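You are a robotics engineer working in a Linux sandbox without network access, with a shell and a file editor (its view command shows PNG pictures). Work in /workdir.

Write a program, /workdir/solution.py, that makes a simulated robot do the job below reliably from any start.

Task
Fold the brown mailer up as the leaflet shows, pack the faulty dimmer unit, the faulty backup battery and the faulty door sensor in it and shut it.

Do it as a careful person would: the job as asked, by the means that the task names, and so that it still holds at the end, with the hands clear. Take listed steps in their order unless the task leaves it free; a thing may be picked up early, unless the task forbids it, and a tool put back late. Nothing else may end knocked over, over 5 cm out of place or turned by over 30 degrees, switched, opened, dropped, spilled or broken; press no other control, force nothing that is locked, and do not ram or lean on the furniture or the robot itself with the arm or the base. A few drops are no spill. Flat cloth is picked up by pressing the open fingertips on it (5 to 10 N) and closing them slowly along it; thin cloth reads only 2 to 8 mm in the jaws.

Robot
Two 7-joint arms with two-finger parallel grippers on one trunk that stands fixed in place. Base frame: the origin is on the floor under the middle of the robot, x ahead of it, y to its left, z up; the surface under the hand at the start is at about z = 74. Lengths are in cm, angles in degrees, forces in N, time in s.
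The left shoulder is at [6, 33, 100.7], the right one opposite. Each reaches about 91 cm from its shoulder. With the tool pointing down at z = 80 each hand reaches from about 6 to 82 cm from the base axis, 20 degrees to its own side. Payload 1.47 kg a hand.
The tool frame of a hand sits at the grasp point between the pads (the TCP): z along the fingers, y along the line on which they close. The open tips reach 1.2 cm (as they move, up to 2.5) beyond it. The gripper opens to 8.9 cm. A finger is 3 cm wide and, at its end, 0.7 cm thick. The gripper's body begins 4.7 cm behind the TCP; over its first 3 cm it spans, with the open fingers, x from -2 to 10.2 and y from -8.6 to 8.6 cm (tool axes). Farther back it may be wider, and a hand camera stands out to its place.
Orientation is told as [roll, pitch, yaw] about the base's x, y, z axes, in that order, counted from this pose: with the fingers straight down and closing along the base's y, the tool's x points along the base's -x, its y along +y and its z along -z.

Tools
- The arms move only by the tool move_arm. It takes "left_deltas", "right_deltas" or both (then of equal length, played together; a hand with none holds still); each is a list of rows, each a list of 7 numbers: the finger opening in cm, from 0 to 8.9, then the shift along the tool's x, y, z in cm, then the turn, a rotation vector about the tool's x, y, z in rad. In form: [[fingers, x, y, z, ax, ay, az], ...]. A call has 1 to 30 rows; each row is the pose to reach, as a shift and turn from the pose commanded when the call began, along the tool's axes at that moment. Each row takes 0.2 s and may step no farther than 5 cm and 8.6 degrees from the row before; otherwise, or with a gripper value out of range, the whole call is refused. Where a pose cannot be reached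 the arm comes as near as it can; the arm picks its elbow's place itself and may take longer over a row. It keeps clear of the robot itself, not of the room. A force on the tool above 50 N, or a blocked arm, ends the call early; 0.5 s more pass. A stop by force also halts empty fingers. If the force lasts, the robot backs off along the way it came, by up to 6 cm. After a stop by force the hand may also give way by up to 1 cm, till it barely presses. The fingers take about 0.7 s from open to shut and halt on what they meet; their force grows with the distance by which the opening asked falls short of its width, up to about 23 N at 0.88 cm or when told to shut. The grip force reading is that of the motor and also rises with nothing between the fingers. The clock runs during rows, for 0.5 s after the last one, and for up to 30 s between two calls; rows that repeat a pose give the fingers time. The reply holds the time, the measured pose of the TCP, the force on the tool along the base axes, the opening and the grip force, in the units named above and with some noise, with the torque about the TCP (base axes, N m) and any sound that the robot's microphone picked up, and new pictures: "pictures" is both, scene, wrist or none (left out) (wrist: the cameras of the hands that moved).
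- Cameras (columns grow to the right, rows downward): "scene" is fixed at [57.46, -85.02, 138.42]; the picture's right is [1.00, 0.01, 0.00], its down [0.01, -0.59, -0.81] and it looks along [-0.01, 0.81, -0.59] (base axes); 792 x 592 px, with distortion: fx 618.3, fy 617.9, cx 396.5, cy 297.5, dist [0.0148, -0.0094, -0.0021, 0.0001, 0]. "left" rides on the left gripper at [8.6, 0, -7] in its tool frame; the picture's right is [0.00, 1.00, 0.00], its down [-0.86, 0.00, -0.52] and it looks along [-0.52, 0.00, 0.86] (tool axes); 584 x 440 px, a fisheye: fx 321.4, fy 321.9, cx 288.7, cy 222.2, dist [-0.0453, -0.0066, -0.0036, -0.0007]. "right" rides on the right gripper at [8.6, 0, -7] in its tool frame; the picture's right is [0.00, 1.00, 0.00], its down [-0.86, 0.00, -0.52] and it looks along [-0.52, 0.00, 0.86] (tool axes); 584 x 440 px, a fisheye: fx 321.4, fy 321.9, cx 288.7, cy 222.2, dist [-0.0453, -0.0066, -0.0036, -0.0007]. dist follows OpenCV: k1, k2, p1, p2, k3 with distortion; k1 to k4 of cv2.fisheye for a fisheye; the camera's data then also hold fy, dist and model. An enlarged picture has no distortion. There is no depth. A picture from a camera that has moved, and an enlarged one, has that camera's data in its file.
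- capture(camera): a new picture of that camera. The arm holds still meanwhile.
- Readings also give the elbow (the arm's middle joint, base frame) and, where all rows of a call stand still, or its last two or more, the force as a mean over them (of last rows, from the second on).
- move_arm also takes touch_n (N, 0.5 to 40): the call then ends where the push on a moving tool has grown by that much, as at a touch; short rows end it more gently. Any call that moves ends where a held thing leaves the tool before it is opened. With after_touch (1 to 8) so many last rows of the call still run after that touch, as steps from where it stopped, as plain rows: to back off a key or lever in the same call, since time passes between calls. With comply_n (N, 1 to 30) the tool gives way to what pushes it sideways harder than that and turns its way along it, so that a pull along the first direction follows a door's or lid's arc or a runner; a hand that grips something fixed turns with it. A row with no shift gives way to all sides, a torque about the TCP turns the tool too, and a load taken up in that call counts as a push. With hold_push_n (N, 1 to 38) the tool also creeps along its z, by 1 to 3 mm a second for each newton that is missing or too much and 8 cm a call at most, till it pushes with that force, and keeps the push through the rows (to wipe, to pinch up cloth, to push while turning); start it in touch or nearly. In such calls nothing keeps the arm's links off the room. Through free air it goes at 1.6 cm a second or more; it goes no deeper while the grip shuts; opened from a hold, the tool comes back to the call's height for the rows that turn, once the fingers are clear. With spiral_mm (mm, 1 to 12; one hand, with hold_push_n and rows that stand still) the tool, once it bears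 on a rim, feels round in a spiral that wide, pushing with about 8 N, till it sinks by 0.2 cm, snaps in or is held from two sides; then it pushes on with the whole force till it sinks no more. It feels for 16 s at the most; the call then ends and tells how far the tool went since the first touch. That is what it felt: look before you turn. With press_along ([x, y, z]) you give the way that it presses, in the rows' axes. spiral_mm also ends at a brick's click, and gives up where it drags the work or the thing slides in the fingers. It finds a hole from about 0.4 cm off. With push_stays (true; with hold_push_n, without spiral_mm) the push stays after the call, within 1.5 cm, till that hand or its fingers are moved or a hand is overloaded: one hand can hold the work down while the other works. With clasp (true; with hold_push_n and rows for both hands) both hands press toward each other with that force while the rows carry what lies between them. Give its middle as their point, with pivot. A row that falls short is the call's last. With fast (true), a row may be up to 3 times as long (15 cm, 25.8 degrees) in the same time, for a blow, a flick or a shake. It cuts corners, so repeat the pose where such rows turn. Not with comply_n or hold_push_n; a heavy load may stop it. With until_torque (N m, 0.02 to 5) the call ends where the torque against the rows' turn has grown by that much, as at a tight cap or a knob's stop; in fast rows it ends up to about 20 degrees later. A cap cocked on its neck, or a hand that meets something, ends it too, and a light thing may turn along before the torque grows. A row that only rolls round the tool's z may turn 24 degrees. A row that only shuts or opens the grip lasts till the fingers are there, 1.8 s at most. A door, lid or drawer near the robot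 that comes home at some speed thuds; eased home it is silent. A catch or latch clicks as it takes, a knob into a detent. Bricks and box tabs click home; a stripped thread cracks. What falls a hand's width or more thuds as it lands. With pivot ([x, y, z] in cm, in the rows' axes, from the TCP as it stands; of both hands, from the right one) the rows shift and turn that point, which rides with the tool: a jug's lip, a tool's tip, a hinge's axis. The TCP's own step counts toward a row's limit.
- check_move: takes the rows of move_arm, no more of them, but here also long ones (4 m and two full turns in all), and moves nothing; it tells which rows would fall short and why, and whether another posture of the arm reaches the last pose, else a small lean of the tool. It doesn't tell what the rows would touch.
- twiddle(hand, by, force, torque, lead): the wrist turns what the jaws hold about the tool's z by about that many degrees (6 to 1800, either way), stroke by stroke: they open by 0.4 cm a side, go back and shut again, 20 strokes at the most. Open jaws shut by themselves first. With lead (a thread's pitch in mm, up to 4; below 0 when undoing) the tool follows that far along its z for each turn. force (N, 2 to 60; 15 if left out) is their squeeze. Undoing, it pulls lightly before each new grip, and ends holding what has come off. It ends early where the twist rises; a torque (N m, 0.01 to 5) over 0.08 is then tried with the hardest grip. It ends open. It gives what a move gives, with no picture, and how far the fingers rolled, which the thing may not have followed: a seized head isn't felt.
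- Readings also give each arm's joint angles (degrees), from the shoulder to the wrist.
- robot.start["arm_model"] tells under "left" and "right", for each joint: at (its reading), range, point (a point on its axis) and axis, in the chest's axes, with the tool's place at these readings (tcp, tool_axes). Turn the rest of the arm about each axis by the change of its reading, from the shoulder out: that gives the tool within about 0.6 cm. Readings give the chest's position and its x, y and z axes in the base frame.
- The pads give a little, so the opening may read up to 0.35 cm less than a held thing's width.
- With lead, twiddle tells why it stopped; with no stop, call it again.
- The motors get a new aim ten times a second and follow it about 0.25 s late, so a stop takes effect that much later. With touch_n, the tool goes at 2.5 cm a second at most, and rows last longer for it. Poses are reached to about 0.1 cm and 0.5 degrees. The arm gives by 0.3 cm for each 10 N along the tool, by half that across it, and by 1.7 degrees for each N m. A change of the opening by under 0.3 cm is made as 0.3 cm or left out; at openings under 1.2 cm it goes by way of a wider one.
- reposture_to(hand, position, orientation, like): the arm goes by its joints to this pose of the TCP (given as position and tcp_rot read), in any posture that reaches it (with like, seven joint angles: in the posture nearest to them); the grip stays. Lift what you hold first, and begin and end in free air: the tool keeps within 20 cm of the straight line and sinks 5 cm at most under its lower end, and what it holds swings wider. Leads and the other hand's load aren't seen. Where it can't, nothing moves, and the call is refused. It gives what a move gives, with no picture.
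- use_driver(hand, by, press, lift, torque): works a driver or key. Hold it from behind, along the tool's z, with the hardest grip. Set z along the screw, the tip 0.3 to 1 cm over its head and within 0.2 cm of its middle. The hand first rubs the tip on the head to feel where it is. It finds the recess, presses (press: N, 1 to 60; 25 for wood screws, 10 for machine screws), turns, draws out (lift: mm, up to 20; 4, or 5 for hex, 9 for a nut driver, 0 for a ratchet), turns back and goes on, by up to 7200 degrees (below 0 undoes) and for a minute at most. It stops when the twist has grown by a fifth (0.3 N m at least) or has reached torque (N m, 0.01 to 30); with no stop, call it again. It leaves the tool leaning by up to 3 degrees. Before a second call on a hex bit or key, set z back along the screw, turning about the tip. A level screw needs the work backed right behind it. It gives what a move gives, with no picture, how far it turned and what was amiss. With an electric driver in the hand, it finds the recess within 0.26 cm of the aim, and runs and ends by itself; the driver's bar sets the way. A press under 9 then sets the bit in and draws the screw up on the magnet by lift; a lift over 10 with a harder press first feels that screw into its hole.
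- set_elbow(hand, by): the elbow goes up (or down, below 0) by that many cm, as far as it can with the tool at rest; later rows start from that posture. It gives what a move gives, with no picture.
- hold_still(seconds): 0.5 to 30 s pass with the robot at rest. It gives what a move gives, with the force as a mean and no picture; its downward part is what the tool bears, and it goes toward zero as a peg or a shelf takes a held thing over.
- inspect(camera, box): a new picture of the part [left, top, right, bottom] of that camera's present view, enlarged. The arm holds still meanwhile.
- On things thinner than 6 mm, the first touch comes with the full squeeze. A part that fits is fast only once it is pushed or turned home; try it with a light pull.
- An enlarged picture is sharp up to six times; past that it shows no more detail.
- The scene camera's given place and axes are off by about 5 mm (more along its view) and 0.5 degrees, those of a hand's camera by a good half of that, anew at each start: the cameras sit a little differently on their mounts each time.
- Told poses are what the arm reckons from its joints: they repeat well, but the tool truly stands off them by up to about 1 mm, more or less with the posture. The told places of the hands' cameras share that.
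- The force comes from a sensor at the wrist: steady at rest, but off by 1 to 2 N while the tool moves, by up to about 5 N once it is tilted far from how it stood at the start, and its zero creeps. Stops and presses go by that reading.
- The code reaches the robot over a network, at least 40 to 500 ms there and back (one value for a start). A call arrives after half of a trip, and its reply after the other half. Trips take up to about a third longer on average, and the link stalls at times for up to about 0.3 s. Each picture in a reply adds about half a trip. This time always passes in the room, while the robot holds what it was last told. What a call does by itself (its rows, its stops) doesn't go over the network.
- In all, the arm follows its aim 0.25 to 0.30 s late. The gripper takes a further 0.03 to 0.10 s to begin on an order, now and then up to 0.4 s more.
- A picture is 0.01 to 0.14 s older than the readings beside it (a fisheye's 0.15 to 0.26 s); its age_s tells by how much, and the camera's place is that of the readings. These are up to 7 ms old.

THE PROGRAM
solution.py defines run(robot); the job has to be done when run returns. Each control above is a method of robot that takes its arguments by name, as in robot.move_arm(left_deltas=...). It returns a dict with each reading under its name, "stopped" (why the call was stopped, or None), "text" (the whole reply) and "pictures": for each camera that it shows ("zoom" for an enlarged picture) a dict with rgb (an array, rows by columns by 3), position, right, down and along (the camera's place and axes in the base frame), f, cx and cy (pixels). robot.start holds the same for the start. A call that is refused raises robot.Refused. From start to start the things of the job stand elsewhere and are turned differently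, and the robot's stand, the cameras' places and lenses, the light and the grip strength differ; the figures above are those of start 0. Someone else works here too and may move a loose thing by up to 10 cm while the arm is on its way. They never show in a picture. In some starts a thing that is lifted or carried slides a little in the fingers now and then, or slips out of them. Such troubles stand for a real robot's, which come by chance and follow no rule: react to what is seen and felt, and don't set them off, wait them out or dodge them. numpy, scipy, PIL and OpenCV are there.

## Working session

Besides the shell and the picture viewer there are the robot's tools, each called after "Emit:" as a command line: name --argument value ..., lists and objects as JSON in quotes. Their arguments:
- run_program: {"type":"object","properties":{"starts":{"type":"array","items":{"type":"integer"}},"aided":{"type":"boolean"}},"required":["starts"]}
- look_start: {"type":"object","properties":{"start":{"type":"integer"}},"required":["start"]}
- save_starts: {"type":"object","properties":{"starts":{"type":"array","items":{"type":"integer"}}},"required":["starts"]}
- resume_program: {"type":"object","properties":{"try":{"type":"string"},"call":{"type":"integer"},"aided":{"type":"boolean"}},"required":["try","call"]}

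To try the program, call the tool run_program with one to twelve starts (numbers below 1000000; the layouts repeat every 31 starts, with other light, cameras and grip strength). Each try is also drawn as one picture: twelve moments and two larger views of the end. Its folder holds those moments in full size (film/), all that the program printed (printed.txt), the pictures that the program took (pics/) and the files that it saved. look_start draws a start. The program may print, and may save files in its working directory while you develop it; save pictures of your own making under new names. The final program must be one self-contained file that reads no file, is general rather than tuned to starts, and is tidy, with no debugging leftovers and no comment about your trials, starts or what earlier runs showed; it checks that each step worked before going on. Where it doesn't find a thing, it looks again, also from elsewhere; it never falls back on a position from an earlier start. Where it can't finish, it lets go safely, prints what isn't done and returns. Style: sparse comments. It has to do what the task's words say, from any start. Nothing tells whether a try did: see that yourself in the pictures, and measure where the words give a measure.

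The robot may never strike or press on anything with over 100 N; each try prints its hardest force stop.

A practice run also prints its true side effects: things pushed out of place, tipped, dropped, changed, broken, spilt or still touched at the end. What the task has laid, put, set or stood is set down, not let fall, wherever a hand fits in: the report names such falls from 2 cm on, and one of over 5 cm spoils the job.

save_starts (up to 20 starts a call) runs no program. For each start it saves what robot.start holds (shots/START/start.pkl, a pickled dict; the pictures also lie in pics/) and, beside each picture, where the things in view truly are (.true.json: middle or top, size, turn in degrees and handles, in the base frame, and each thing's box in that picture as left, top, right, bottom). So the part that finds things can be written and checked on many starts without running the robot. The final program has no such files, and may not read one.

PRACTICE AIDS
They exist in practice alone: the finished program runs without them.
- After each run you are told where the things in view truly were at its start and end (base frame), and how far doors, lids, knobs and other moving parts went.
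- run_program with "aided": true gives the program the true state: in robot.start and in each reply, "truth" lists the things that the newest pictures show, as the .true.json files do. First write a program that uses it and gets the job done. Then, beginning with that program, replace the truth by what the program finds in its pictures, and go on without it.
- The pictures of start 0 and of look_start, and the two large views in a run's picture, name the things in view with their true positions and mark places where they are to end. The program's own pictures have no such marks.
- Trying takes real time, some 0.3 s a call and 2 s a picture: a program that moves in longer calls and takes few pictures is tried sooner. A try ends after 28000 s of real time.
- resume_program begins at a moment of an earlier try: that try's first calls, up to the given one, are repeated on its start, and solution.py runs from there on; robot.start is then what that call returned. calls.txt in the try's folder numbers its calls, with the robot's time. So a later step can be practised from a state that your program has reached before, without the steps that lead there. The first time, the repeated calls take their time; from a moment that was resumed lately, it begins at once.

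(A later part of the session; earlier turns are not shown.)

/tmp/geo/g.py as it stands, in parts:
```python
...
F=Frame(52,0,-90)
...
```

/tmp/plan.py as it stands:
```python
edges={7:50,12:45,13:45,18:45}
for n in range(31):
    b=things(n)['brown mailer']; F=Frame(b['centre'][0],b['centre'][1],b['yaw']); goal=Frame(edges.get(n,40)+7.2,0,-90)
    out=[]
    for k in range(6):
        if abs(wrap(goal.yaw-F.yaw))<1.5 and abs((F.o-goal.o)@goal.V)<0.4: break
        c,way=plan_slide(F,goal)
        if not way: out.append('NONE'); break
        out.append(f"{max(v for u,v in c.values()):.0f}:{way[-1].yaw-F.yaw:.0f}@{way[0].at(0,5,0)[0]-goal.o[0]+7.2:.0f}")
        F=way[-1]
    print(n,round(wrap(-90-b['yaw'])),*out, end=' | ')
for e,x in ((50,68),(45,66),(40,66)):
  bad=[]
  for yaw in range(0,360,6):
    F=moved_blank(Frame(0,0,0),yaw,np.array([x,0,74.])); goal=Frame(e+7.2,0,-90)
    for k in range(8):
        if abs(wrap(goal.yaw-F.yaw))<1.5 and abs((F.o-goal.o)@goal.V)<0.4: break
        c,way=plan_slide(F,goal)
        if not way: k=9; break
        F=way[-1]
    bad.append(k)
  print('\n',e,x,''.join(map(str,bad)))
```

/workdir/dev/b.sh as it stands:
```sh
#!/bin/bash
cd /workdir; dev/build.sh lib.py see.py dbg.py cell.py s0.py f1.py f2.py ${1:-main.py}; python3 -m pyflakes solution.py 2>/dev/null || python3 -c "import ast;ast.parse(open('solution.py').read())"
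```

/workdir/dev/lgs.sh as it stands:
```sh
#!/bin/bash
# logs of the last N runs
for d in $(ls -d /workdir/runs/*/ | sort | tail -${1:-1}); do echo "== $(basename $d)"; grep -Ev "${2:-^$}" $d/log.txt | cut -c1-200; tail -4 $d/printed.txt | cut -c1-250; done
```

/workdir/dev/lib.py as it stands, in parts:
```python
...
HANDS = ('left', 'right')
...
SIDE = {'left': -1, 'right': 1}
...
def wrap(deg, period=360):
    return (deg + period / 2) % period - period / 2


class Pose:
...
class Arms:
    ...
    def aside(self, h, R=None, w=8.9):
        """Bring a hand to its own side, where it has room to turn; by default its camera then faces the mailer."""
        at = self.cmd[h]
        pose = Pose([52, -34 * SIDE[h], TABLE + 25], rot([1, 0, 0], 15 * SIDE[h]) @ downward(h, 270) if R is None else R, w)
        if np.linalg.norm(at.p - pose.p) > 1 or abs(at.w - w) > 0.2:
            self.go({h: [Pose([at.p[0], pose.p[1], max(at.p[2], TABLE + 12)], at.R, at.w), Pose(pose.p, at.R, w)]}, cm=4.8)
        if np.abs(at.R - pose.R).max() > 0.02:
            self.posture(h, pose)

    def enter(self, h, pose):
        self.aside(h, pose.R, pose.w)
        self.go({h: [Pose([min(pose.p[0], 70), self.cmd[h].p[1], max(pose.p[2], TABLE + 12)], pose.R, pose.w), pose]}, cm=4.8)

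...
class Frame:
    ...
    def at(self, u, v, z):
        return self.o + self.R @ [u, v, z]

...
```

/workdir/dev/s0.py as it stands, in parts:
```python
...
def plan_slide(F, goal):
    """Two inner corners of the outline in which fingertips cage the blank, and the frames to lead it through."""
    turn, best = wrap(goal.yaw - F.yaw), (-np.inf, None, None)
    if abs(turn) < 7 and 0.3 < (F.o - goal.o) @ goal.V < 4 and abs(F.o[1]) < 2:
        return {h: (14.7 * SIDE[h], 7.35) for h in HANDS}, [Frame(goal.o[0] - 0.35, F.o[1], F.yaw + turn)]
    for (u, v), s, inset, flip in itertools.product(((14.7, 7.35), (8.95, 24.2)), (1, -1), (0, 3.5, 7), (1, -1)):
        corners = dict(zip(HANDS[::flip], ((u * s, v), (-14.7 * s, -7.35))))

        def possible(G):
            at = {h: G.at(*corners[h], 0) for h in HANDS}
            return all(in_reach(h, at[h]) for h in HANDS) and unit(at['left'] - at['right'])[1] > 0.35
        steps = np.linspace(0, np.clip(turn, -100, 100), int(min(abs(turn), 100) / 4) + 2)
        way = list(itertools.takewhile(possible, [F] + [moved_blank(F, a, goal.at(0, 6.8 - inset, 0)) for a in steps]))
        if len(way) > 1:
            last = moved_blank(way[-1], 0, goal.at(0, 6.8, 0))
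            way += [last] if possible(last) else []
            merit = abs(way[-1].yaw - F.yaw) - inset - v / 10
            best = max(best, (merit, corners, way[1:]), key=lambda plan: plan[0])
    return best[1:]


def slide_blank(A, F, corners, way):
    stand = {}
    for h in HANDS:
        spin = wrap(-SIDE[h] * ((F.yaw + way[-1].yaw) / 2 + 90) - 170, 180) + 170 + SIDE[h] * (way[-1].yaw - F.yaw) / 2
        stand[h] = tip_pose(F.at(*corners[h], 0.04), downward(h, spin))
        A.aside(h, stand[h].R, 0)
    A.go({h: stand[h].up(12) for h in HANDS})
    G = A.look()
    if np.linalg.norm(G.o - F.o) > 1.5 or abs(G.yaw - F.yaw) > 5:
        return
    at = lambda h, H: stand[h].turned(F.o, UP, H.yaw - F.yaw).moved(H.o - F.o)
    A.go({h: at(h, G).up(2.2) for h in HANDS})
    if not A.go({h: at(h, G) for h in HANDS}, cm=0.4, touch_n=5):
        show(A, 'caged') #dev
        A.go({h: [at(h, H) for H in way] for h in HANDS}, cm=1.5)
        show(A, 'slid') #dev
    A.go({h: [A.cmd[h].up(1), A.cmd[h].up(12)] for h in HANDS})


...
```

Emit:
run_program --starts '[0]'

```text
start 0: the program ran to its end; ended at 30 s after 19 calls; force stops 0; side effects: none; picture: runs/045_start0/film.png
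truly, at the start (base frame, cm): brown mailer middle [59.4, -13.0, 74.1], turned -7.0 degrees; faulty dimmer unit middle [48.8, 17.3, 74.9], turned 123.0 degrees; brown mailer inside top [59.5, -12.6, 74.3], turned -7.0 degrees; faulty backup battery middle [74.1, 37.5, 74.8], turned 1.0 degrees; faulty door sensor middle [52.5, -38.4, 74.8], turned -176.0 degrees; brown mailer left front ear middle [47.5, -20.5, 74.1], turned to -0.0 degrees (shut 90.0, open 0.0); brown mailer left outer wall middle [47.0, -11.4, 74.1], turned to -0.0 degrees (shut 90.0, open 0.0); brown mailer left wall top middle [43.1, -10.9, 74.1], turned to -0.0 degrees (shut 90.0, open 0.0); brown mailer left inner wall middle [39.2, -10.4, 74.1], turned to -0.0 degrees (shut 90.0, open 0.0); brown mailer front wall middle [58.3, -21.9, 74.1], turned to 0.0 degrees (shut 90.0, open 0.0); brown mailer left lid wing middle [51.3, 6.1, 74.1], turned to 0.0 degrees (shut 90.0, open 0.0); brown mailer left back ear middle [49.7, -2.8, 74.1], turned to 0.0 degrees (shut 90.0, open 0.0); brown mailer tuck flap middle [62.7, 13.3, 74.1], turned to -0.0 degrees (shut 90.0, open 0.0); brown mailer back wall middle [60.6, -4.0, 74.1], turned to -0.0 degrees (shut 90.0, open 0.0); brown mailer lid middle [61.7, 4.8, 74.1], turned to -0.0 degrees (shut 90.0, open 0.0); brown mailer right front ear middle [69.1, -23.2, 74.1], turned to -0.0 degrees (shut 90.0, open 0.0)
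truly, at the end (base frame, cm): brown mailer middle [59.4, -13.0, 74.1], turned -7.0 degrees; faulty dimmer unit middle [48.8, 17.3, 74.9], turned 123.0 degrees; brown mailer inside top [59.5, -12.6, 74.3], turned -7.0 degrees; faulty backup battery middle [74.1, 37.5, 74.8], turned 1.0 degrees; faulty door sensor middle [52.5, -38.4, 74.8], turned -176.0 degrees; brown mailer front wall middle [58.3, -21.9, 74.1], turned to 0.0 degrees (shut 90.0, open 0.0); brown mailer left front ear middle [47.5, -20.5, 74.1], turned to -0.0 degrees (shut 90.0, open 0.0); brown mailer right front ear middle [69.1, -23.2, 74.1], turned to -0.0 degrees (shut 90.0, open 0.0); brown mailer left outer wall middle [47.0, -11.4, 74.1], turned to -0.0 degrees (shut 90.0, open 0.0); brown mailer tuck flap middle [62.7, 13.3, 74.1], turned to -0.0 degrees (shut 90.0, open 0.0); brown mailer left wall top middle [43.1, -10.9, 74.1], turned to -0.0 degrees (shut 90.0, open 0.0); brown mailer left inner wall middle [39.2, -10.4, 74.1], turned to -0.0 degrees (shut 90.0, open 0.0); brown mailer right outer wall middle [71.8, -14.5, 74.1], turned to -0.0 degrees (shut 90.0, open 0.0); brown mailer left lid wing middle [51.3, 6.1, 74.1], turned to 0.0 degrees (shut 90.0, open 0.0); brown mailer right wall top middle [75.8, -15.0, 74.1], turned to 0.0 degrees (shut 90.0, open 0.0); brown mailer lid middle [61.7, 4.8, 74.1], turned to -0.0 degrees (shut 90.0, open 0.0)
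truly, parts that move: brown mailer left front ear turns from 90 (shut) to 0 (open) degrees: -0 at the start, -0 to -0 on the way, -0 at the end; brown mailer left outer wall turns from 90 (shut) to 0 (open) degrees: -0 at the start, -0 to -0 on the way, -0 at the end; brown mailer left wall top turns from 90 (shut) to 0 (open) degrees: -0 at the start, -0 to -0 on the way, -0 at the end; brown mailer left inner wall turns from 90 (shut) to 0 (open) degrees: -0 at the start, -0 to -0 on the way, -0 at the end; brown mailer front wall turns from 90 (shut) to 0 (open) degrees: 0 at the start, 0 to 0 on the way, 0 at the end; brown mailer left lid wing turns from 90 (shut) to 0 (open) degrees: 0 at the start, 0 to 0 on the way, 0 at the end; brown mailer left back ear turns from 90 (shut) to 0 (open) degrees: 0 at the start, 0 to 0 on the way, 0 at the end; brown mailer tuck flap turns from 90 (shut) to 0 (open) degrees: -0 at the start, -0 to -0 on the way, -0 at the end
```

```bash
cd /workdir; d=$(ls -d runs/*/ | sort | tail -1); cut -c1-380 $d/log.txt | head -24
```

```text
[-100.7, 64.1, 116.4, 138.9, -75.8, 65.1, -131.3]
lever 30 left hand would fall short: row 1 (row 1: the arm would meet the robot's body; short by 2.0 cm and 0.0 degrees; another posture of the arm reaches the last pose)
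direct 30 every row is in reach
[-94.7, 60.3, 114.9, 130.8, -65.9, 72.8, -135.7]
lever 20 every row is in reach
direct 20 every row is in reach
[-87.8, 56.7, 111.4, 121.5, -57.4, 80.8, -139.8]
lever 10 every row is in reach
direct 10 every row is in reach
[-80.8, 52.2, 105.9, 112.5, -49.6, 87.8, -143.6]
lever 0 every row is in reach
direct 0 every row is in reach
[14.6, -18.4, -22.3, 140.3, 29.5, 35.8, 56.0] [36.30684838  5.79672157 75.19042323]
front every row is in reach
front direct every row is in reach
time_s: 0.0
left_position: [43.77, 15.17, 104.55]
left_tcp_rot: [0.0, -0.1, 0.1]
left_force: [0.0, 0.0, 0.0]
left_wrist_torque: [0.0, 0.0, 0.0]
left_width: 8.89
left_gripper_force: 0.1
left_joint angles: [40.2, -12.4, -13.4, 116.7, -2.9, 75.2, -152.1]
left_elbow: [5.81, 34.81, 130.41]
```

```bash
cd /workdir; python3 - <<'E'
s=open('dev/s0.py').read()
s=s.replace("{h: (14.7 * SIDE[h], 7.35) for h in HANDS}, [Frame(goal.o[0] - 0.35,","{h: (15.3 * SIDE[h], 7.35) for h in HANDS}, [Frame(goal.o[0] - 0.3,")
s=s.replace("((14.7, 7.35), (8.95, 24.2))","((15.3, 7.35), (9.3, 24.1))").replace("(-14.7 * s, -7.35)","(-15.3 * s, -7.35)")
s=s.replace('''        spin = wrap(-SIDE[h] * ((F.yaw + way[-1].yaw) / 2 + 90) - 170, 180) + 170 + SIDE[h] * (way[-1].yaw - F.yaw) / 2
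''','''        heading = (F.yaw + way[-1].yaw) / 2 + 43 * np.sign(np.prod(corners[h]))
        spin = wrap(-SIDE[h] * heading - 170, 180) + 170 + SIDE[h] * (way[-1].yaw - F.yaw) / 2
''')
s=s.replace('''def slide_blank(A, F, corners, way):
''','''def slide_blank(A, F, corners, way):
    """The fingertips stand aslant in the corners: their sloped backs would ride up on the card."""
''')
open('dev/s0.py','w').write(s)
s=open('dev/lib.py').read()
s=s.replace("Pose([at.p[0], pose.p[1],","Pose([max(at.p[0], 43), pose.p[1],").replace("Pose([min(pose.p[0], 70),","Pose([np.clip(pose.p[0], 43, 70),")
open('dev/lib.py','w').write(s)
E
FILES="dbg.py cell.py s0.py" dev/t.sh < /tmp/plan.py | cut -c1-900; dev/b.sh
```

```text
0 -83 7:-83@14 7:0@12 | 1 51 7:51@14 7:0@12 | 2 17 7:17@14 7:0@12 | 3 -138 24:-77@14 7:-61@14 7:0@12 | 4 -161 24:-100@14 7:-61@14 7:0@12 | 5 16 7:16@14 7:0@12 | 6 23 7:23@14 7:0@12 | 7 -151 24:-85@7 7:-66@14 7:0@12 | 8 10 7:10@14 7:0@12 | 9 14 7:14@14 7:0@12 | 10 -19 7:-19@14 7:0@12 | 11 26 7:26@14 7:0@12 | 12 -35 7:-35@14 7:0@12 | 13 0 | 14 162 24:100@14 7:62@14 7:0@12 | 15 74 7:74@14 7:0@12 | 16 93 24:31@14 7:62@14 7:0@12 | 17 -173 24:-100@14 7:-73@14 7:0@12 | 18 51 7:51@14 7:0@12 | 19 -151 24:-92@14 7:-59@14 7:0@12 | 20 -23 7:-23@14 7:0@12 | 21 -154 24:-92@14 7:-62@14 7:0@12 | 22 20 7:20@14 7:0@12 | 23 -42 7:-42@14 7:0@12 | 24 -48 7:-48@14 7:0@12 | 25 92 24:31@14 7:61@14 7:0@12 | 26 -12 7:-12@14 7:0@12 | 27 -15 7:-15@14 7:0@12 | 28 -8 7:-8@14 7:0@12 | 29 23 7:23@14 7:0@12 | 30 -8 7:-8@14 7:0@12 | 
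 50 68 933333333333999999933333333333999999222222222222222222299999

 45 66 933333333333399999333333333333999992222222222222222222229999

 40 66 933333333333399999333333333333999992222222222222222222229999
```

Emit:
run_program --starts '[16,7]' --aided true

```text
start 16: the program ran to its end; ended at 388 s after 271 calls; force stops 0; side effects: none; picture: runs/046_start16/film.png
truly, at the start (base frame, cm): brown mailer middle [62.2, 4.3, 74.1], turned 177.0 degrees; faulty dimmer unit middle [47.9, 37.2, 74.9], turned 123.0 degrees; brown mailer inside top [62.2, 3.9, 74.3], turned 177.0 degrees; faulty backup battery middle [60.1, 29.2, 74.8], turned -73.0 degrees; faulty door sensor middle [47.8, -24.8, 74.8], turned 70.0 degrees; brown mailer right back ear middle [50.9, -4.0, 74.1], turned to 0.0 degrees (shut 90.0, open 0.0); brown mailer right lid wing middle [50.9, -13.0, 74.1], turned to 0.0 degrees (shut 90.0, open 0.0); brown mailer right wall top middle [45.8, 5.2, 74.1], turned to 0.0 degrees (shut 90.0, open 0.0); brown mailer right outer wall middle [49.7, 5.0, 74.1], turned to -0.0 degrees (shut 90.0, open 0.0); brown mailer right inner wall middle [41.8, 5.4, 74.1], turned to 0.0 degrees (shut 90.0, open 0.0); brown mailer back wall middle [61.8, -4.7, 74.1], turned to -0.0 degrees (shut 90.0, open 0.0); brown mailer lid middle [61.3, -13.6, 74.1], turned to -0.0 degrees (shut 90.0, open 0.0); brown mailer tuck flap middle [60.8, -22.1, 74.1], turned to -0.0 degrees (shut 90.0, open 0.0); brown mailer right front ear middle [51.8, 13.8, 74.1], turned to -0.0 degrees (shut 90.0, open 0.0); brown mailer front wall middle [62.7, 13.3, 74.1], turned to 0.0 degrees (shut 90.0, open 0.0); brown mailer left lid wing middle [71.7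, -14.1, 74.1], turned to 0.0 degrees (shut 90.0, open 0.0)
truly, at the end (base frame, cm): brown mailer middle [47.5, 0.1, 74.2], turned -91.0 degrees; faulty dimmer unit middle [49.1, 42.9, 74.9], turned 90.0 degrees; brown mailer inside top [47.9, 0.1, 74.3], turned -91.0 degrees; faulty backup battery middle [59.1, 43.0, 74.8], turned -90.0 degrees; faulty door sensor middle [49.0, -43.0, 74.8], turned 90.0 degrees; brown mailer right back ear middle [56.2, -10.9, 74.2], turned to 0.0 degrees (shut 90.0, open 0.0); brown mailer left back ear middle [56.5, 10.9, 74.2], turned to 0.2 degrees (shut 90.0, open 0.0); brown mailer left wall top middle [47.7, 16.6, 74.2], turned to 0.4 degrees (shut 90.0, open 0.0); brown mailer right wall top middle [47.2, -16.3, 74.2], turned to 0.3 degrees (shut 90.0, open 0.0); brown mailer left outer wall middle [47.6, 12.6, 74.1], turned to -0.0 degrees (shut 90.0, open 0.0); brown mailer right outer wall middle [47.3, -12.4, 74.2], turned to -0.0 degrees (shut 90.0, open 0.0); brown mailer left inner wall middle [47.7, 20.5, 74.2], turned to 0.0 degrees (shut 90.0, open 0.0); brown mailer right inner wall middle [47.2, -20.3, 74.2], turned to -0.2 degrees (shut 90.0, open 0.0); brown mailer right lid wing middle [65.2, -10.5, 74.2], turned to 0.0 degrees (shut 90.0, open 0.0); brown mailer left lid wing middle [65.5, 10.3, 74.2], turned to 0.1 degrees (shut 90.0, open 0.0); brown mailer back wall middle [56.5, 0.0, 74.2], turned to 0.0 degrees (shut 90.0, open 0.0)
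truly, parts that move: brown mailer right back ear turns from 90 (shut) to 0 (open) degrees: 0 at the start, -0.1 to 0.1 on the way, 0 at the end; brown mailer right lid wing turns from 90 (shut) to 0 (open) degrees: 0 at the start, 0 to 0 on the way, 0 at the end; brown mailer right wall top turns from 90 (shut) to 0 (open) degrees: 0 at the start, -2.7 to 0.3 on the way, 0.3 at the end; brown mailer right outer wall turns from 90 (shut) to 0 (open) degrees: -0 at the start, -0.8 to 0.5 on the way, -0 at the end; brown mailer right inner wall turns from 90 (shut) to 0 (open) degrees: 0 at the start, -2.2 to 0 on the way, -0.2 at the end; brown mailer back wall turns from 90 (shut) to 0 (open) degrees: -0 at the start, -0.6 to 0.1 on the way, 0 at the end; brown mailer lid turns from 90 (shut) to 0 (open) degrees: -0 at the start, -0 to 0.2 on the way, -0 at the end; brown mailer tuck flap turns from 90 (shut) to 0 (open) degrees: -0 at the start, -0 to 0.1 on the way, 0.1 at the end
Not done: the blank could not be laid at the edge

start 7: the program ran to its end; ended at 178 s after 112 calls; force stops 1, the hardest at 50 N; side effects: returns box left roll is still touched; picture: runs/046_start7/film.png
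truly, at the start (base frame, cm): brown mailer middle [69.8, 0.1, 74.1], turned 61.0 degrees; faulty dimmer unit middle [63.0, 37.4, 74.9], turned 4.0 degrees; brown mailer inside top [69.4, 0.3, 74.3], turned 61.0 degrees; faulty backup battery middle [70.8, 26.1, 74.8], turned -73.0 degrees; faulty door sensor middle [59.9, -30.4, 74.8], turned 107.0 degrees; brown mailer left inner wall middle [59.9, -17.8, 74.1], turned to 0.0 degrees (shut 90.0, open 0.0); brown mailer left lid wing middle [49.1, -0.4, 74.1], turned to 0.0 degrees (shut 90.0, open 0.0); brown mailer left back ear middle [56.7, -5.2, 74.1], turned to 0.0 degrees (shut 90.0, open 0.0); brown mailer left wall top middle [61.8, -14.4, 74.1], turned to 0.0 degrees (shut 90.0, open 0.0); brown mailer left outer wall middle [63.7, -10.9, 74.1], turned to -0.0 degrees (shut 90.0, open 0.0); brown mailer lid middle [54.0, 8.7, 74.1], turned to -0.0 degrees (shut 90.0, open 0.0); brown mailer back wall middle [61.8, 4.4, 74.1], turned to -0.0 degrees (shut 90.0, open 0.0); brown mailer left front ear middle [72.3, -13.7, 74.1], turned to -0.0 degrees (shut 90.0, open 0.0); brown mailer tuck flap middle [46.5, 12.8, 74.1], turned to -0.0 degrees (shut 90.0, open 0.0)
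truly, at the end (base frame, cm): brown mailer middle [61.5, -4.5, 74.3], turned 29.0 degrees; faulty dimmer unit middle [59.0, 43.0, 74.9], turned -90.0 degrees; brown mailer inside top [61.3, -4.2, 74.4], turned 29.0 degrees; faulty backup battery middle [69.0, 43.0, 74.8], turned -90.0 degrees; faulty door sensor middle [58.9, -43.1, 74.8], turned 90.0 degrees; brown mailer left wall top middle [47.0, -12.4, 74.0], turned to -1.9 degrees (shut 90.0, open 0.0); brown mailer left inner wall middle [43.5, -14.3, 73.8], turned to -0.2 degrees (shut 90.0, open 0.0); brown mailer right lid wing middle [62.1, 16.1, 74.2], turned to 0.1 degrees (shut 90.0, open 0.0); brown mailer left outer wall middle [50.5, -10.5, 74.2], turned to -1.6 degrees (shut 90.0, open 0.0); brown mailer left front ear middle [56.1, -17.6, 74.4], turned to 0.4 degrees (shut 90.0, open 0.0); brown mailer tuck flap middle [48.8, 18.7, 74.2], turned to 0.0 degrees (shut 90.0, open 0.0); brown mailer lid middle [52.9, 11.2, 74.2], turned to 0.3 degrees (shut 90.0, open 0.0); brown mailer left back ear middle [47.6, -1.9, 74.2], turned to 0.4 degrees (shut 90.0, open 0.0); brown mailer right back ear middle [66.8, 8.5, 74.2], turned to 0.1 degrees (shut 90.0, open 0.0); brown mailer back wall middle [57.1, 3.4, 74.2], turned to 0.6 degrees (shut 90.0, open 0.0); brown mailer front wall middle [65.8, -12.5, 74.4], turned to 0.1 degrees (shut 90.0, open 0.0)
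truly, parts that move: brown mailer left inner wall turns from 90 (shut) to 0 (open) degrees: 0 at the start, -0.8 to 0 on the way, -0.2 at the end; brown mailer left lid wing turns from 90 (shut) to 0 (open) degrees: 0 at the start, 0 to 0.1 on the way, 0.1 at the end; brown mailer left back ear turns from 90 (shut) to 0 (open) degrees: 0 at the start, 0 to 0.4 on the way, 0.4 at the end; brown mailer left wall top turns from 90 (shut) to 0 (open) degrees: 0 at the start, -1.9 to 0 on the way, -1.9 at the end; brown mailer left outer wall turns from 90 (shut) to 0 (open) degrees: -0 at the start, -1.6 to 0.4 on the way, -1.6 at the end; brown mailer lid turns from 90 (shut) to 0 (open) degrees: -0 at the start, -0 to 0.3 on the way, 0.3 at the end; brown mailer back wall turns from 90 (shut) to 0 (open) degrees: -0 at the start, -0 to 0.6 on the way, 0.6 at the end; brown mailer left front ear turns from 90 (shut) to 0 (open) degrees: -0 at the start, -0 to 0.4 on the way, 0.4 at the end
Not done: stopped in row 8 (left hand): the force on the tool passed its limit at 50 N (the readings are from after the stop); the commanded pose is now the measured one
```

```bash
cd /workdir; dev/lgs.sh 2 '^   (battery|sensor|dimmer)|taken|put t|caged|^edge'
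```

```text
== 046_start16
survey 0.94 scene:-0.33,0.31,0.20,0.13,-0.00,-0.24 left:0.09,0.08,0.26,-0.15,-0.06,0.10 right:-0.16,-0.23,0.27,0.15,0.13,-0.00
   survey[16] 62.2,4.3,177 err 0.0,0.0,-0.0 0.94
   look[68] 62.2,4.3,177 err 0.0,0.0,-0.0 0.86
slide {'right': (-9.3, 24.1), 'left': (15.3, -7.35)} [(array([54.3,  5. ]), 177), (array([51.7,  4.4]), 208)]
   look[77] 62.2,4.3,177 err -0.0,0.0,-0.1 0.81
[80] slid t=118 | L w0.00 | R F-2,-2,5 w0.00
   look[89] 54.8,5.1,-166 err 0.0,0.0,0.2 0.84
slide {'right': (15.3, 7.35), 'left': (-15.3, -7.35)} [(array([52.8,  4.8]), 194), (array([49.1, -0. ]), 270)]
   look[98] 54.8,5.2,-166 err -0.0,0.1,0.4 0.92
[101] slid t=159 | L w0.00 | R e0.3 0d F-2,-1,4 w0.00
   look[110] 53.5,4.9,-147 err -0.0,0.1,0.3 0.88
slide {'right': (15.3, 7.35), 'left': (-15.3, -7.35)} [(array([51.3,  4.2]), 213), (array([49.1, -0. ]), 270)]
   look[119] 53.4,4.9,-147 err -0.1,0.1,0.4 0.87
[122] slid t=197 | L e0.3 1d F2,3,8 w0.00 | R w0.00
   look[131] 49.3,2.2,-121 err 0.0,0.0,-0.3 0.85
slide {'right': (15.3, 7.35), 'left': (-15.3, -7.35)} [(array([49.8,  2.6]), 239), (array([49.1, -0. ]), 270)]
   look[140] 49.3,2.2,-121 err -0.0,0.0,-0.2 0.86
[143] slid t=228 | L F1,2,5 w0.00 | R F-2,-1,6 w0.00
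   look[152] 49.7,1.2,-105 err -0.0,-0.0,0.1 0.87
slide {'right': (15.3, 7.35), 'left': (-15.3, -7.35)} [(array([49.2,  1.3]), 255), (array([49.1, -0. ]), 270)]
   look[161] 49.7,1.2,-105 err -0.0,-0.0,0.2 0.87
[164] slid t=256 | L F1,2,4 w0.00 | R F-1,1,3 w0.00
   look[173] 49.5,0.6,-98 err 0.0,0.1,-0.4 0.88
slide {'right': (15.3, 7.35), 'left': (-15.3, -7.35)} [(array([49.1,  0.7]), 262), (array([49.1, -0. ]), 270)]
   look[182] 49.5,0.6,-98 err -0.0,0.1,-0.4 0.86
[185] slid t=284 | L e0.3 0d F2,2,5 w0.00 | R w0.00
   look[194] 49.4,0.2,-95 err -0.1,-0.0,0.3 0.87
slide {'left': (-15.3, 7.35), 'right': (15.3, 7.35)} [(array([47. ,  0.2]), 270), (array([47. ,  0.2]), 270)]
   look[203] 49.4,0.2,-95 err -0.1,0.0,0.3 0.86
[206] slid t=311 | L F1,-1,3 w0.00 | R w0.00
   look[215] 48.4,0.2,-93 err -0.0,-0.0,-0.6 0.88
slide {'left': (-15.3, 7.35), 'right': (15.3, 7.35)} [(array([47. ,  0.2]), 270), (array([47. ,  0.2]), 270)]
   look[224] 48.4,0.2,-93 err -0.0,0.0,-0.5 0.86
[227] slid t=337 | L e0.3 0d F1,-1,3 w0.00 | R w0.00
   look[236] 48.0,0.2,-91 err -0.0,-0.0,-0.4 0.88
slide {'left': (-15.3, 7.35), 'right': (15.3, 7.35)} [(array([47. ,  0.2]), 270), (array([47. ,  0.2]), 270)]
   look[245] 48.0,0.2,-91 err 0.0,-0.0,-0.3 0.86
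[248] slid t=362 | L e0.3 0d w0.00 | R w0.00
   look[257] 47.6,0.1,-91 err -0.1,0.0,-0.2 0.88
slide {'left': (-15.3, 7.35), 'right': (15.3, 7.35)} [(array([47. ,  0.1]), 270), (array([47. ,  0.1]), 270)]
   look[266] 47.6,0.2,-91 err -0.1,0.1,-0.1 0.86
[269] slid t=386 | L e0.3 0d w0.00 | R w0.00
FAILED the blank could not be laid at the edge
   T failed 47.5,0.1,-91 
Not done: the blank could not be laid at the edge
== 046_start7
survey 0.89 scene:-0.50,0.39,0.74,0.08,0.10,0.01 left:0.06,-0.04,-0.05,-0.56,0.05,-0.05 right:-0.10,-0.16,-0.32,-0.01,0.36,-0.14
   survey[16] 69.6,0.1,61 err -0.2,0.0,0.3 0.89
   look[78] 69.6,0.1,61 err -0.2,0.0,0.3 0.76
slide {'left': (9.3, 24.1), 'right': (-15.3, -7.35)} [(array([61.4, -2.4]), 61), (array([55. , -4.6]), -23)]
   look[87] 69.6,0.1,61 err -0.2,0.0,0.3 0.76
[90] slid t=144 | L w0.00 | R w0.00
   look[99] 63.8,-4.4,33 err -0.2,-0.0,-0.4 0.74
slide {'left': (9.3, 24.1), 'right': (-15.3, -7.35)} [(array([59.7, -4.2]), 33), (array([54.9, -4.5]), -25)]
   look[108] 63.8,-4.4,33 err -0.2,0.0,-0.3 0.73
     # 111 move_arm stops so far: 1, the hardest at 50 N
     # 111 move_arm stopped in row 8 (left hand): the force on the tool passed its limit at 50 N (the readings are from after the stop); the commanded
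FAILED stopped in row 8 (left hand): the force on the tool passed its limit at 50 N (the readings are from after the stop); the commanded pose is now the measured one
   T failed 61.4,-4.5,29 tilt 1 Lo=-2 Lt=-2
Not done: stopped in row 8 (left hand): the force on the tool passed its limit at 50 N (the readings are from after the stop); the commanded pose is now the measured one
```

View /workdir/runs/046_start7/film.png

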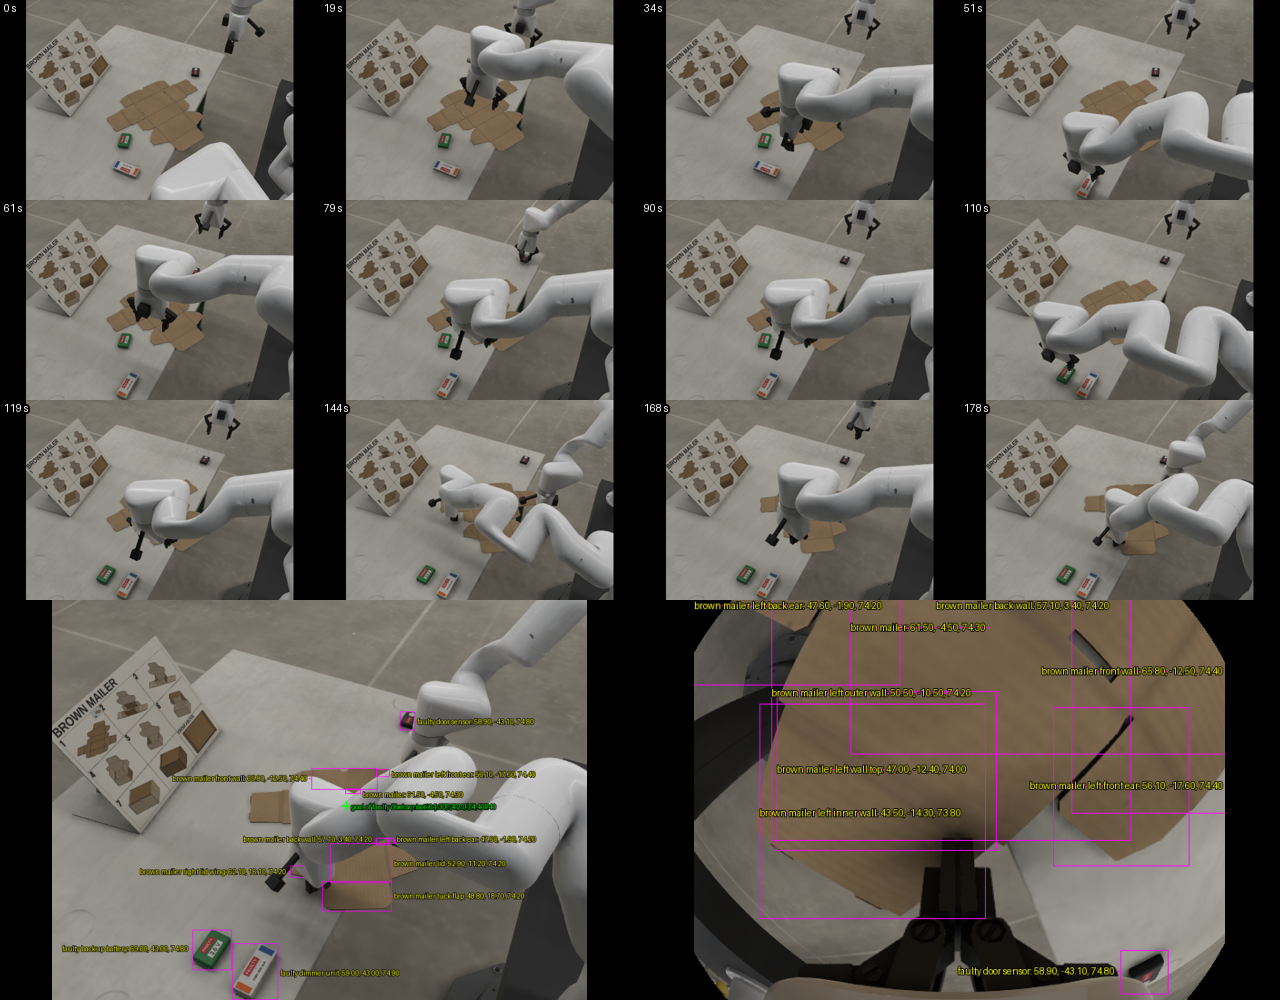

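```bash
cd /workdir; grep -E "caged|slid" runs/046_start7/log.txt runs/046_start16/log.txt | cut -c1-140 | head -12; tail -5 runs/046_start7/calls.txt; ls runs/004_start13/pics runs/005_start13/pics | head -60 | tr '\n' ' '
```

```text
runs/046_start7/log.txt:slide {'left': (9.3, 24.1), 'right': (-15.3, -7.35)} [(array([61.4, -2.4]), 61), (array([55. , -4.6]), -23)]
runs/046_start7/log.txt:[89] caged t=138 | L w0.00 | R w0.00
runs/046_start7/log.txt:[90] slid t=144 | L w0.00 | R w0.00
runs/046_start7/log.txt:slide {'left': (9.3, 24.1), 'right': (-15.3, -7.35)} [(array([59.7, -4.2]), 33), (array([54.9, -4.5]), -25)]
runs/046_start7/log.txt:[110] caged t=176 | L w0.00 | R w0.00
runs/046_start16/log.txt:slide {'right': (-9.3, 24.1), 'left': (15.3, -7.35)} [(array([54.3,  5. ]), 177), (array([51.7,  4.4]), 208)]
runs/046_start16/log.txt:[79] caged t=115 | L w0.00 | R w0.00
runs/046_start16/log.txt:[80] slid t=118 | L w0.00 | R F-2,-2,5 w0.00
runs/046_start16/log.txt:slide {'right': (15.3, 7.35), 'left': (-15.3, -7.35)} [(array([52.8,  4.8]), 194), (array([49.1, -0. ]), 270)]
runs/046_start16/log.txt:[100] caged t=153 | L w0.00 | R w0.00
runs/046_start16/log.txt:[101] slid t=159 | L w0.00 | R e0.3 0d F-2,-1,4 w0.00
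runs/046_start16/log.txt:slide {'right': (15.3, 7.35), 'left': (-15.3, -7.35)} [(array([51.3,  4.2]), 213), (array([49.1, -0. ]), 270)]
108 171.6 s capture
109 173.0 s move_arm
110 175.6 s move_arm
111 177.6 s move_arm
112 177.6 s capture
runs/004_start13/pics: 000_left.json 000_left.png 000_right.json 000_right.png 000_scene.json 000_scene.png 019_left.json 019_left.png 019_scene.json 019_scene.png 020_zoom.json 020_zoom.png 021_left.json 021_left.png 021_scene.json 021_scene.png 022_zoom.json 022_zoom.png 023_left.json 023_left.png 023_scene.json 023_scene.png 024_zoom.json 024_zoom.png 025_left.json 025_left.png 025_scene.json 025_scene.png 026_zoom.json 026_zoom.png  runs/005_start13/pics: 000_left.json 000_left.png 000_right.json 000_right.png 000_scene.json 000_scene.png 003_zoom.json 003_zoom.png 007_zoom.json 007_zoom.png 008_zoom.json 008_zoom.png 011_zoom.json 011_zoom.png 012_zoom.json 012_zoom.png 016_zoom.json 016_zoom.png 017_zoom.json 017_zoom.png 019_zoom.json 019_zoom.png 
```

```bash
cd /workdir && ls dev runs | head -100 && wc -l dev/*.py && cat dev/lib.py
```

```text
dev:
b.sh
build.sh
cam.py
cell.py
chk.py
crop.py
dbg.py
dry.sh
f1.py
f2.py
g.sh
geo.py
lg.sh
lgs.sh
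lib.py
m0.py
main.py
model.py
mont.py
old
orth.py
s0.py
see.py
t.sh
tools.py
x1.py

runs:
003_start21
004_start13
005_start13
006_start13
007_start13
008_start13
009_start13
011_start261
012_start261
013_start261
014_start261
015_start261
016_start261
017_start261
018_start261
019_start261
020_start261
021_start261
022_start261
023_start261
024_start261
025_start261
026_start261
027_start261
028_start261
029_start261
030_start261
031_start261
032_start261
033_start261
034_start261
035_start261
036_start261
037_start261
038_start261
039_start261
040_start261
041_start261
042_start0
042_start2
043_start0
044_start16
044_start2
045_start0
046_start16
046_start7
   25 dev/cam.py
   82 dev/cell.py
  143 dev/chk.py
   13 dev/crop.py
  122 dev/dbg.py
  218 dev/f1.py
  142 dev/f2.py
  123 dev/geo.py
  205 dev/lib.py
    8 dev/m0.py
   11 dev/main.py
   38 dev/model.py
   12 dev/mont.py
   17 dev/orth.py
  191 dev/s0.py
  267 dev/see.py
   50 dev/tools.py
   29 dev/x1.py
 1696 total
import itertools
import re
import warnings

import numpy as np
import cv2
from scipy.spatial.transform import Rotation as Rot

warnings.filterwarnings('ignore', 'Gimbal lock')

TABLE = 74.0
CARD = 0.3
REACH = 70.5
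UP = np.array([0.0, 0.0, 1.0])
DOWN = np.diag([-1.0, 1.0, -1.0])
HANDS = ('left', 'right')
CAMERAS = ('scene', *HANDS)
SIDE = {'left': -1, 'right': 1}
OTHER = {'left': 'right', 'right': 'left'}


class Failed(Exception):
    pass


def unit(v):
    v = np.asarray(v, float)
    return v / np.linalg.norm(v)


def cs(deg):
    return np.cos(np.radians(deg)), np.sin(np.radians(deg))


def rot(axis, deg):
    return Rot.from_rotvec(unit(axis) * np.radians(deg)).as_matrix()


def rpy(r, p, y):
    return Rot.from_euler('xyz', [r, p, y], degrees=True).as_matrix() @ DOWN


def orient(z, x):
    z = unit(z)
    x = unit(np.asarray(x, float) - z * np.dot(x, z))
    return np.column_stack([x, np.cross(z, x), z])


def downward(h, spin):
    """Fingers down; the camera stands toward the robot at spin 0, toward the other hand at 90, outward at 270."""
    return orient(-UP, [-cs(spin)[0], SIDE[h] * cs(spin)[1], 0])


def wrap(deg, period=360):
    return (deg + period / 2) % period - period / 2


class Pose:
    def __init__(self, p, R, w):
        self.p, self.R, self.w = np.array(p, float), np.array(R, float), float(w)

    def moved(self, d):
        return Pose(self.p + d, self.R, self.w)

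    def up(self, d):
        return self.moved(UP * d)

    def back(self, d):
        return self.moved(-self.R[:, 2] * d)

    def width(self, w):
        return Pose(self.p, self.R, w)

    def turned(self, about, axis, deg):
        Q = rot(axis, deg)
        return Pose(about + Q @ (self.p - about), Q @ self.R, self.w)


def tip_length(w):
    return np.sqrt(5.5 ** 2 - (w / 2 - 0.9) ** 2) - 2.98


def tip_pose(X, R, w=0.0, x=0.0, y=0.0):
    """The pose that puts the point (x, y) of the fingertips' plane at X."""
    return Pose(np.asarray(X, float) - R @ [x, y, tip_length(w)], R, w)


def touching(X, R, n, w=0.0):
    """The pose that puts the fingertips' foremost point along n at X."""
    t = np.clip(8 * R.T @ n, -1, 1)
    return tip_pose(X, R, w, 1.5 * t[0], (w / 2 + 0.68) * t[1])


def blend(a, b, t):
    v = Rot.from_matrix(b.R @ a.R.T).as_rotvec()
    return Pose(a.p + (b.p - a.p) * t, Rot.from_rotvec(v * t).as_matrix() @ a.R, b.w)


class Arms:
    def __init__(self, robot):
        self.robot, self.last, self.clicks = robot, robot.start, 0
        self.cmd = {h: self.measured(h) for h in HANDS}

    def measured(self, h):
        return Pose(self.last[h + '_position'], rpy(*self.last[h + '_tcp_rot']), min(8.9, self.last[h + '_width']))

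    def force(self, h):
        return np.array(self.last[h + '_force'])

    def go(self, paths, cm=4.0, deg=8.0, carrying=False, again=3, **options):
        """Move through absolute waypoints, given for one hand or for both. Gives the reason of an early stop."""
        paths = {h: [p] if isinstance(p, Pose) else list(p) for h, p in paths.items()}
        rows, at, stop = {h: [] for h in paths}, dict(self.cmd), ''
        for i in range(max(map(len, paths.values()))):
            to = {h: p[min(i, len(p) - 1)] for h, p in paths.items()}
            need = max(max(np.linalg.norm(to[h].p - at[h].p) / cm,
                           np.degrees(Rot.from_matrix(to[h].R @ at[h].R.T).magnitude()) / deg) for h in paths)
            k = max(1, int(np.ceil(need - 0.02)))
            for h in paths:
                rows[h] += [blend(at[h], to[h], (j + 1) / k) for j in range(k)]
            at = to
        while any(rows.values()) and not stop:
            deltas = {}
            for h in paths:
                c = self.cmd[h]
                deltas[h + '_deltas'] = [[float(np.clip(q.w, 0, 8.9)), *(c.R.T @ (q.p - c.p)).tolist(),
                                          *Rot.from_matrix(c.R.T @ q.R).as_rotvec().tolist()] for q in rows[h][:30]]
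            self.last = self.robot.move_arm(**deltas, **options)
            self.clicks += self.last['text'].count('click')
            stop = self.last['stopped'] or ''
            row = re.search(r'row (\d+)', stop)
            done = int(row.group(1)) if row else 30
            for h in paths:
                self.cmd[h], rows[h] = rows[h][:done][-1], rows[h][done - bool(stop):]
                astray = 'out of reach' in self.last['text'] and np.linalg.norm(self.measured(h).p - self.cmd[h].p) > 2.5
                if stop or astray:
                    self.settle(h)
                if astray and not stop:
                    raise Failed(f'the {h} hand cannot reach its place')
        if 'left the tool' in stop:
            return stop if carrying or not again else self.go(rows, cm, deg, again=again - 1, **options)
        if stop and 'as much as was asked' not in stop:
            raise Failed(stop)
        return stop

    def wait(self, seconds):
        self.last = self.robot.hold_still(seconds=seconds)

    def settle(self, h):
        self.cmd[h] = self.measured(h).width(self.cmd[h].w)

    def posture(self, h, pose):
        """Go through free air to a pose, with the elbow up and the wrist unwound."""
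        swing = Rot.align_vectors([-UP], [pose.R[:, 2]])[0]
        x = swing.apply(pose.R[:, 0])
        spin = (-SIDE[h] * np.degrees(np.arctan2(-x[1], -x[0])) + 30) % 360 - 30
        turn = np.degrees(np.arctan2(33 + SIDE[h] * pose.p[1], pose.p[0] - 6))
        out = np.clip(60 - turn - spin, 0, 55)
        like = [turn - out, 10 + 0.6 * out, 1.2 * out, 120, -0.7 * out, 55, np.clip(turn + spin - 180, -150, 160)]
        angles = Rot.from_matrix(pose.R @ DOWN).as_euler('xyz', degrees=True)
        for shift in ((0, 0, 0), (0, -6 * SIDE[h], 5), (-8, -10 * SIDE[h], 10), (8, -12 * SIDE[h], 5)):
            try:
                self.last = self.robot.reposture_to(hand=h, position=(pose.p + shift).tolist(), orientation=angles.tolist(),
                                                    like=np.array(like).tolist())
            except self.robot.Refused:
                continue
            self.settle(h)
            return any(shift) and self.go({h: pose})
        raise Failed(f'the {h} arm finds no posture')

    def aside(self, h, R=None, w=8.9):
        """Bring a hand to its own side, where it has room to turn; by default its camera then faces the mailer."""
        at = self.cmd[h]
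        pose = Pose([52, -34 * SIDE[h], TABLE + 25], rot([1, 0, 0], 15 * SIDE[h]) @ downward(h, 270) if R is None else R, w)
        if np.linalg.norm(at.p - pose.p) > 1 or abs(at.w - w) > 0.2:
            self.go({h: [Pose([max(at.p[0], 43), pose.p[1], max(at.p[2], TABLE + 12)], at.R, at.w), Pose(pose.p, at.R, w)]}, cm=4.8)
        if np.abs(at.R - pose.R).max() > 0.02:
            self.posture(h, pose)

    def enter(self, h, pose):
        self.aside(h, pose.R, pose.w)
        self.go({h: [Pose([np.clip(pose.p[0], 43, 70), self.cmd[h].p[1], max(pose.p[2], TABLE + 12)], pose.R, pose.w), pose]}, cm=4.8)

    def press(self, h, pose, newtons):
        """Bear down with about that force; pose is the touching pose."""
        self.go({h: [pose.up(1.0), pose.up(0.3), pose, pose.up(-0.3), pose.up(-0.3)]}, cm=2.5)
        for _ in range(6):
            missing = newtons - self.force(h)[2]
            if missing < 2.5:
                return
            self.go({h: [self.cmd[h].up(-min(missing / 30, 0.7))] * 2})
        raise Failed('nothing bears the hand')


class Frame:
    def __init__(self, x, y, yaw):
        self.o, self.R, self.yaw = np.array([x, y, TABLE]), rot(UP, yaw), yaw
        self.U, self.V = self.R[:, 0], self.R[:, 1]

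    def at(self, u, v, z):
        return self.o + self.R @ [u, v, z]

    def hand(self, lean_u, lean_v, camera):
        """Orientation whose wrist leans toward +u and +v by these angles, with the camera toward that side."""
        return self.R @ orient(-unit([np.tan(np.radians(lean_u)), np.tan(np.radians(lean_v)), 1]), camera)
```

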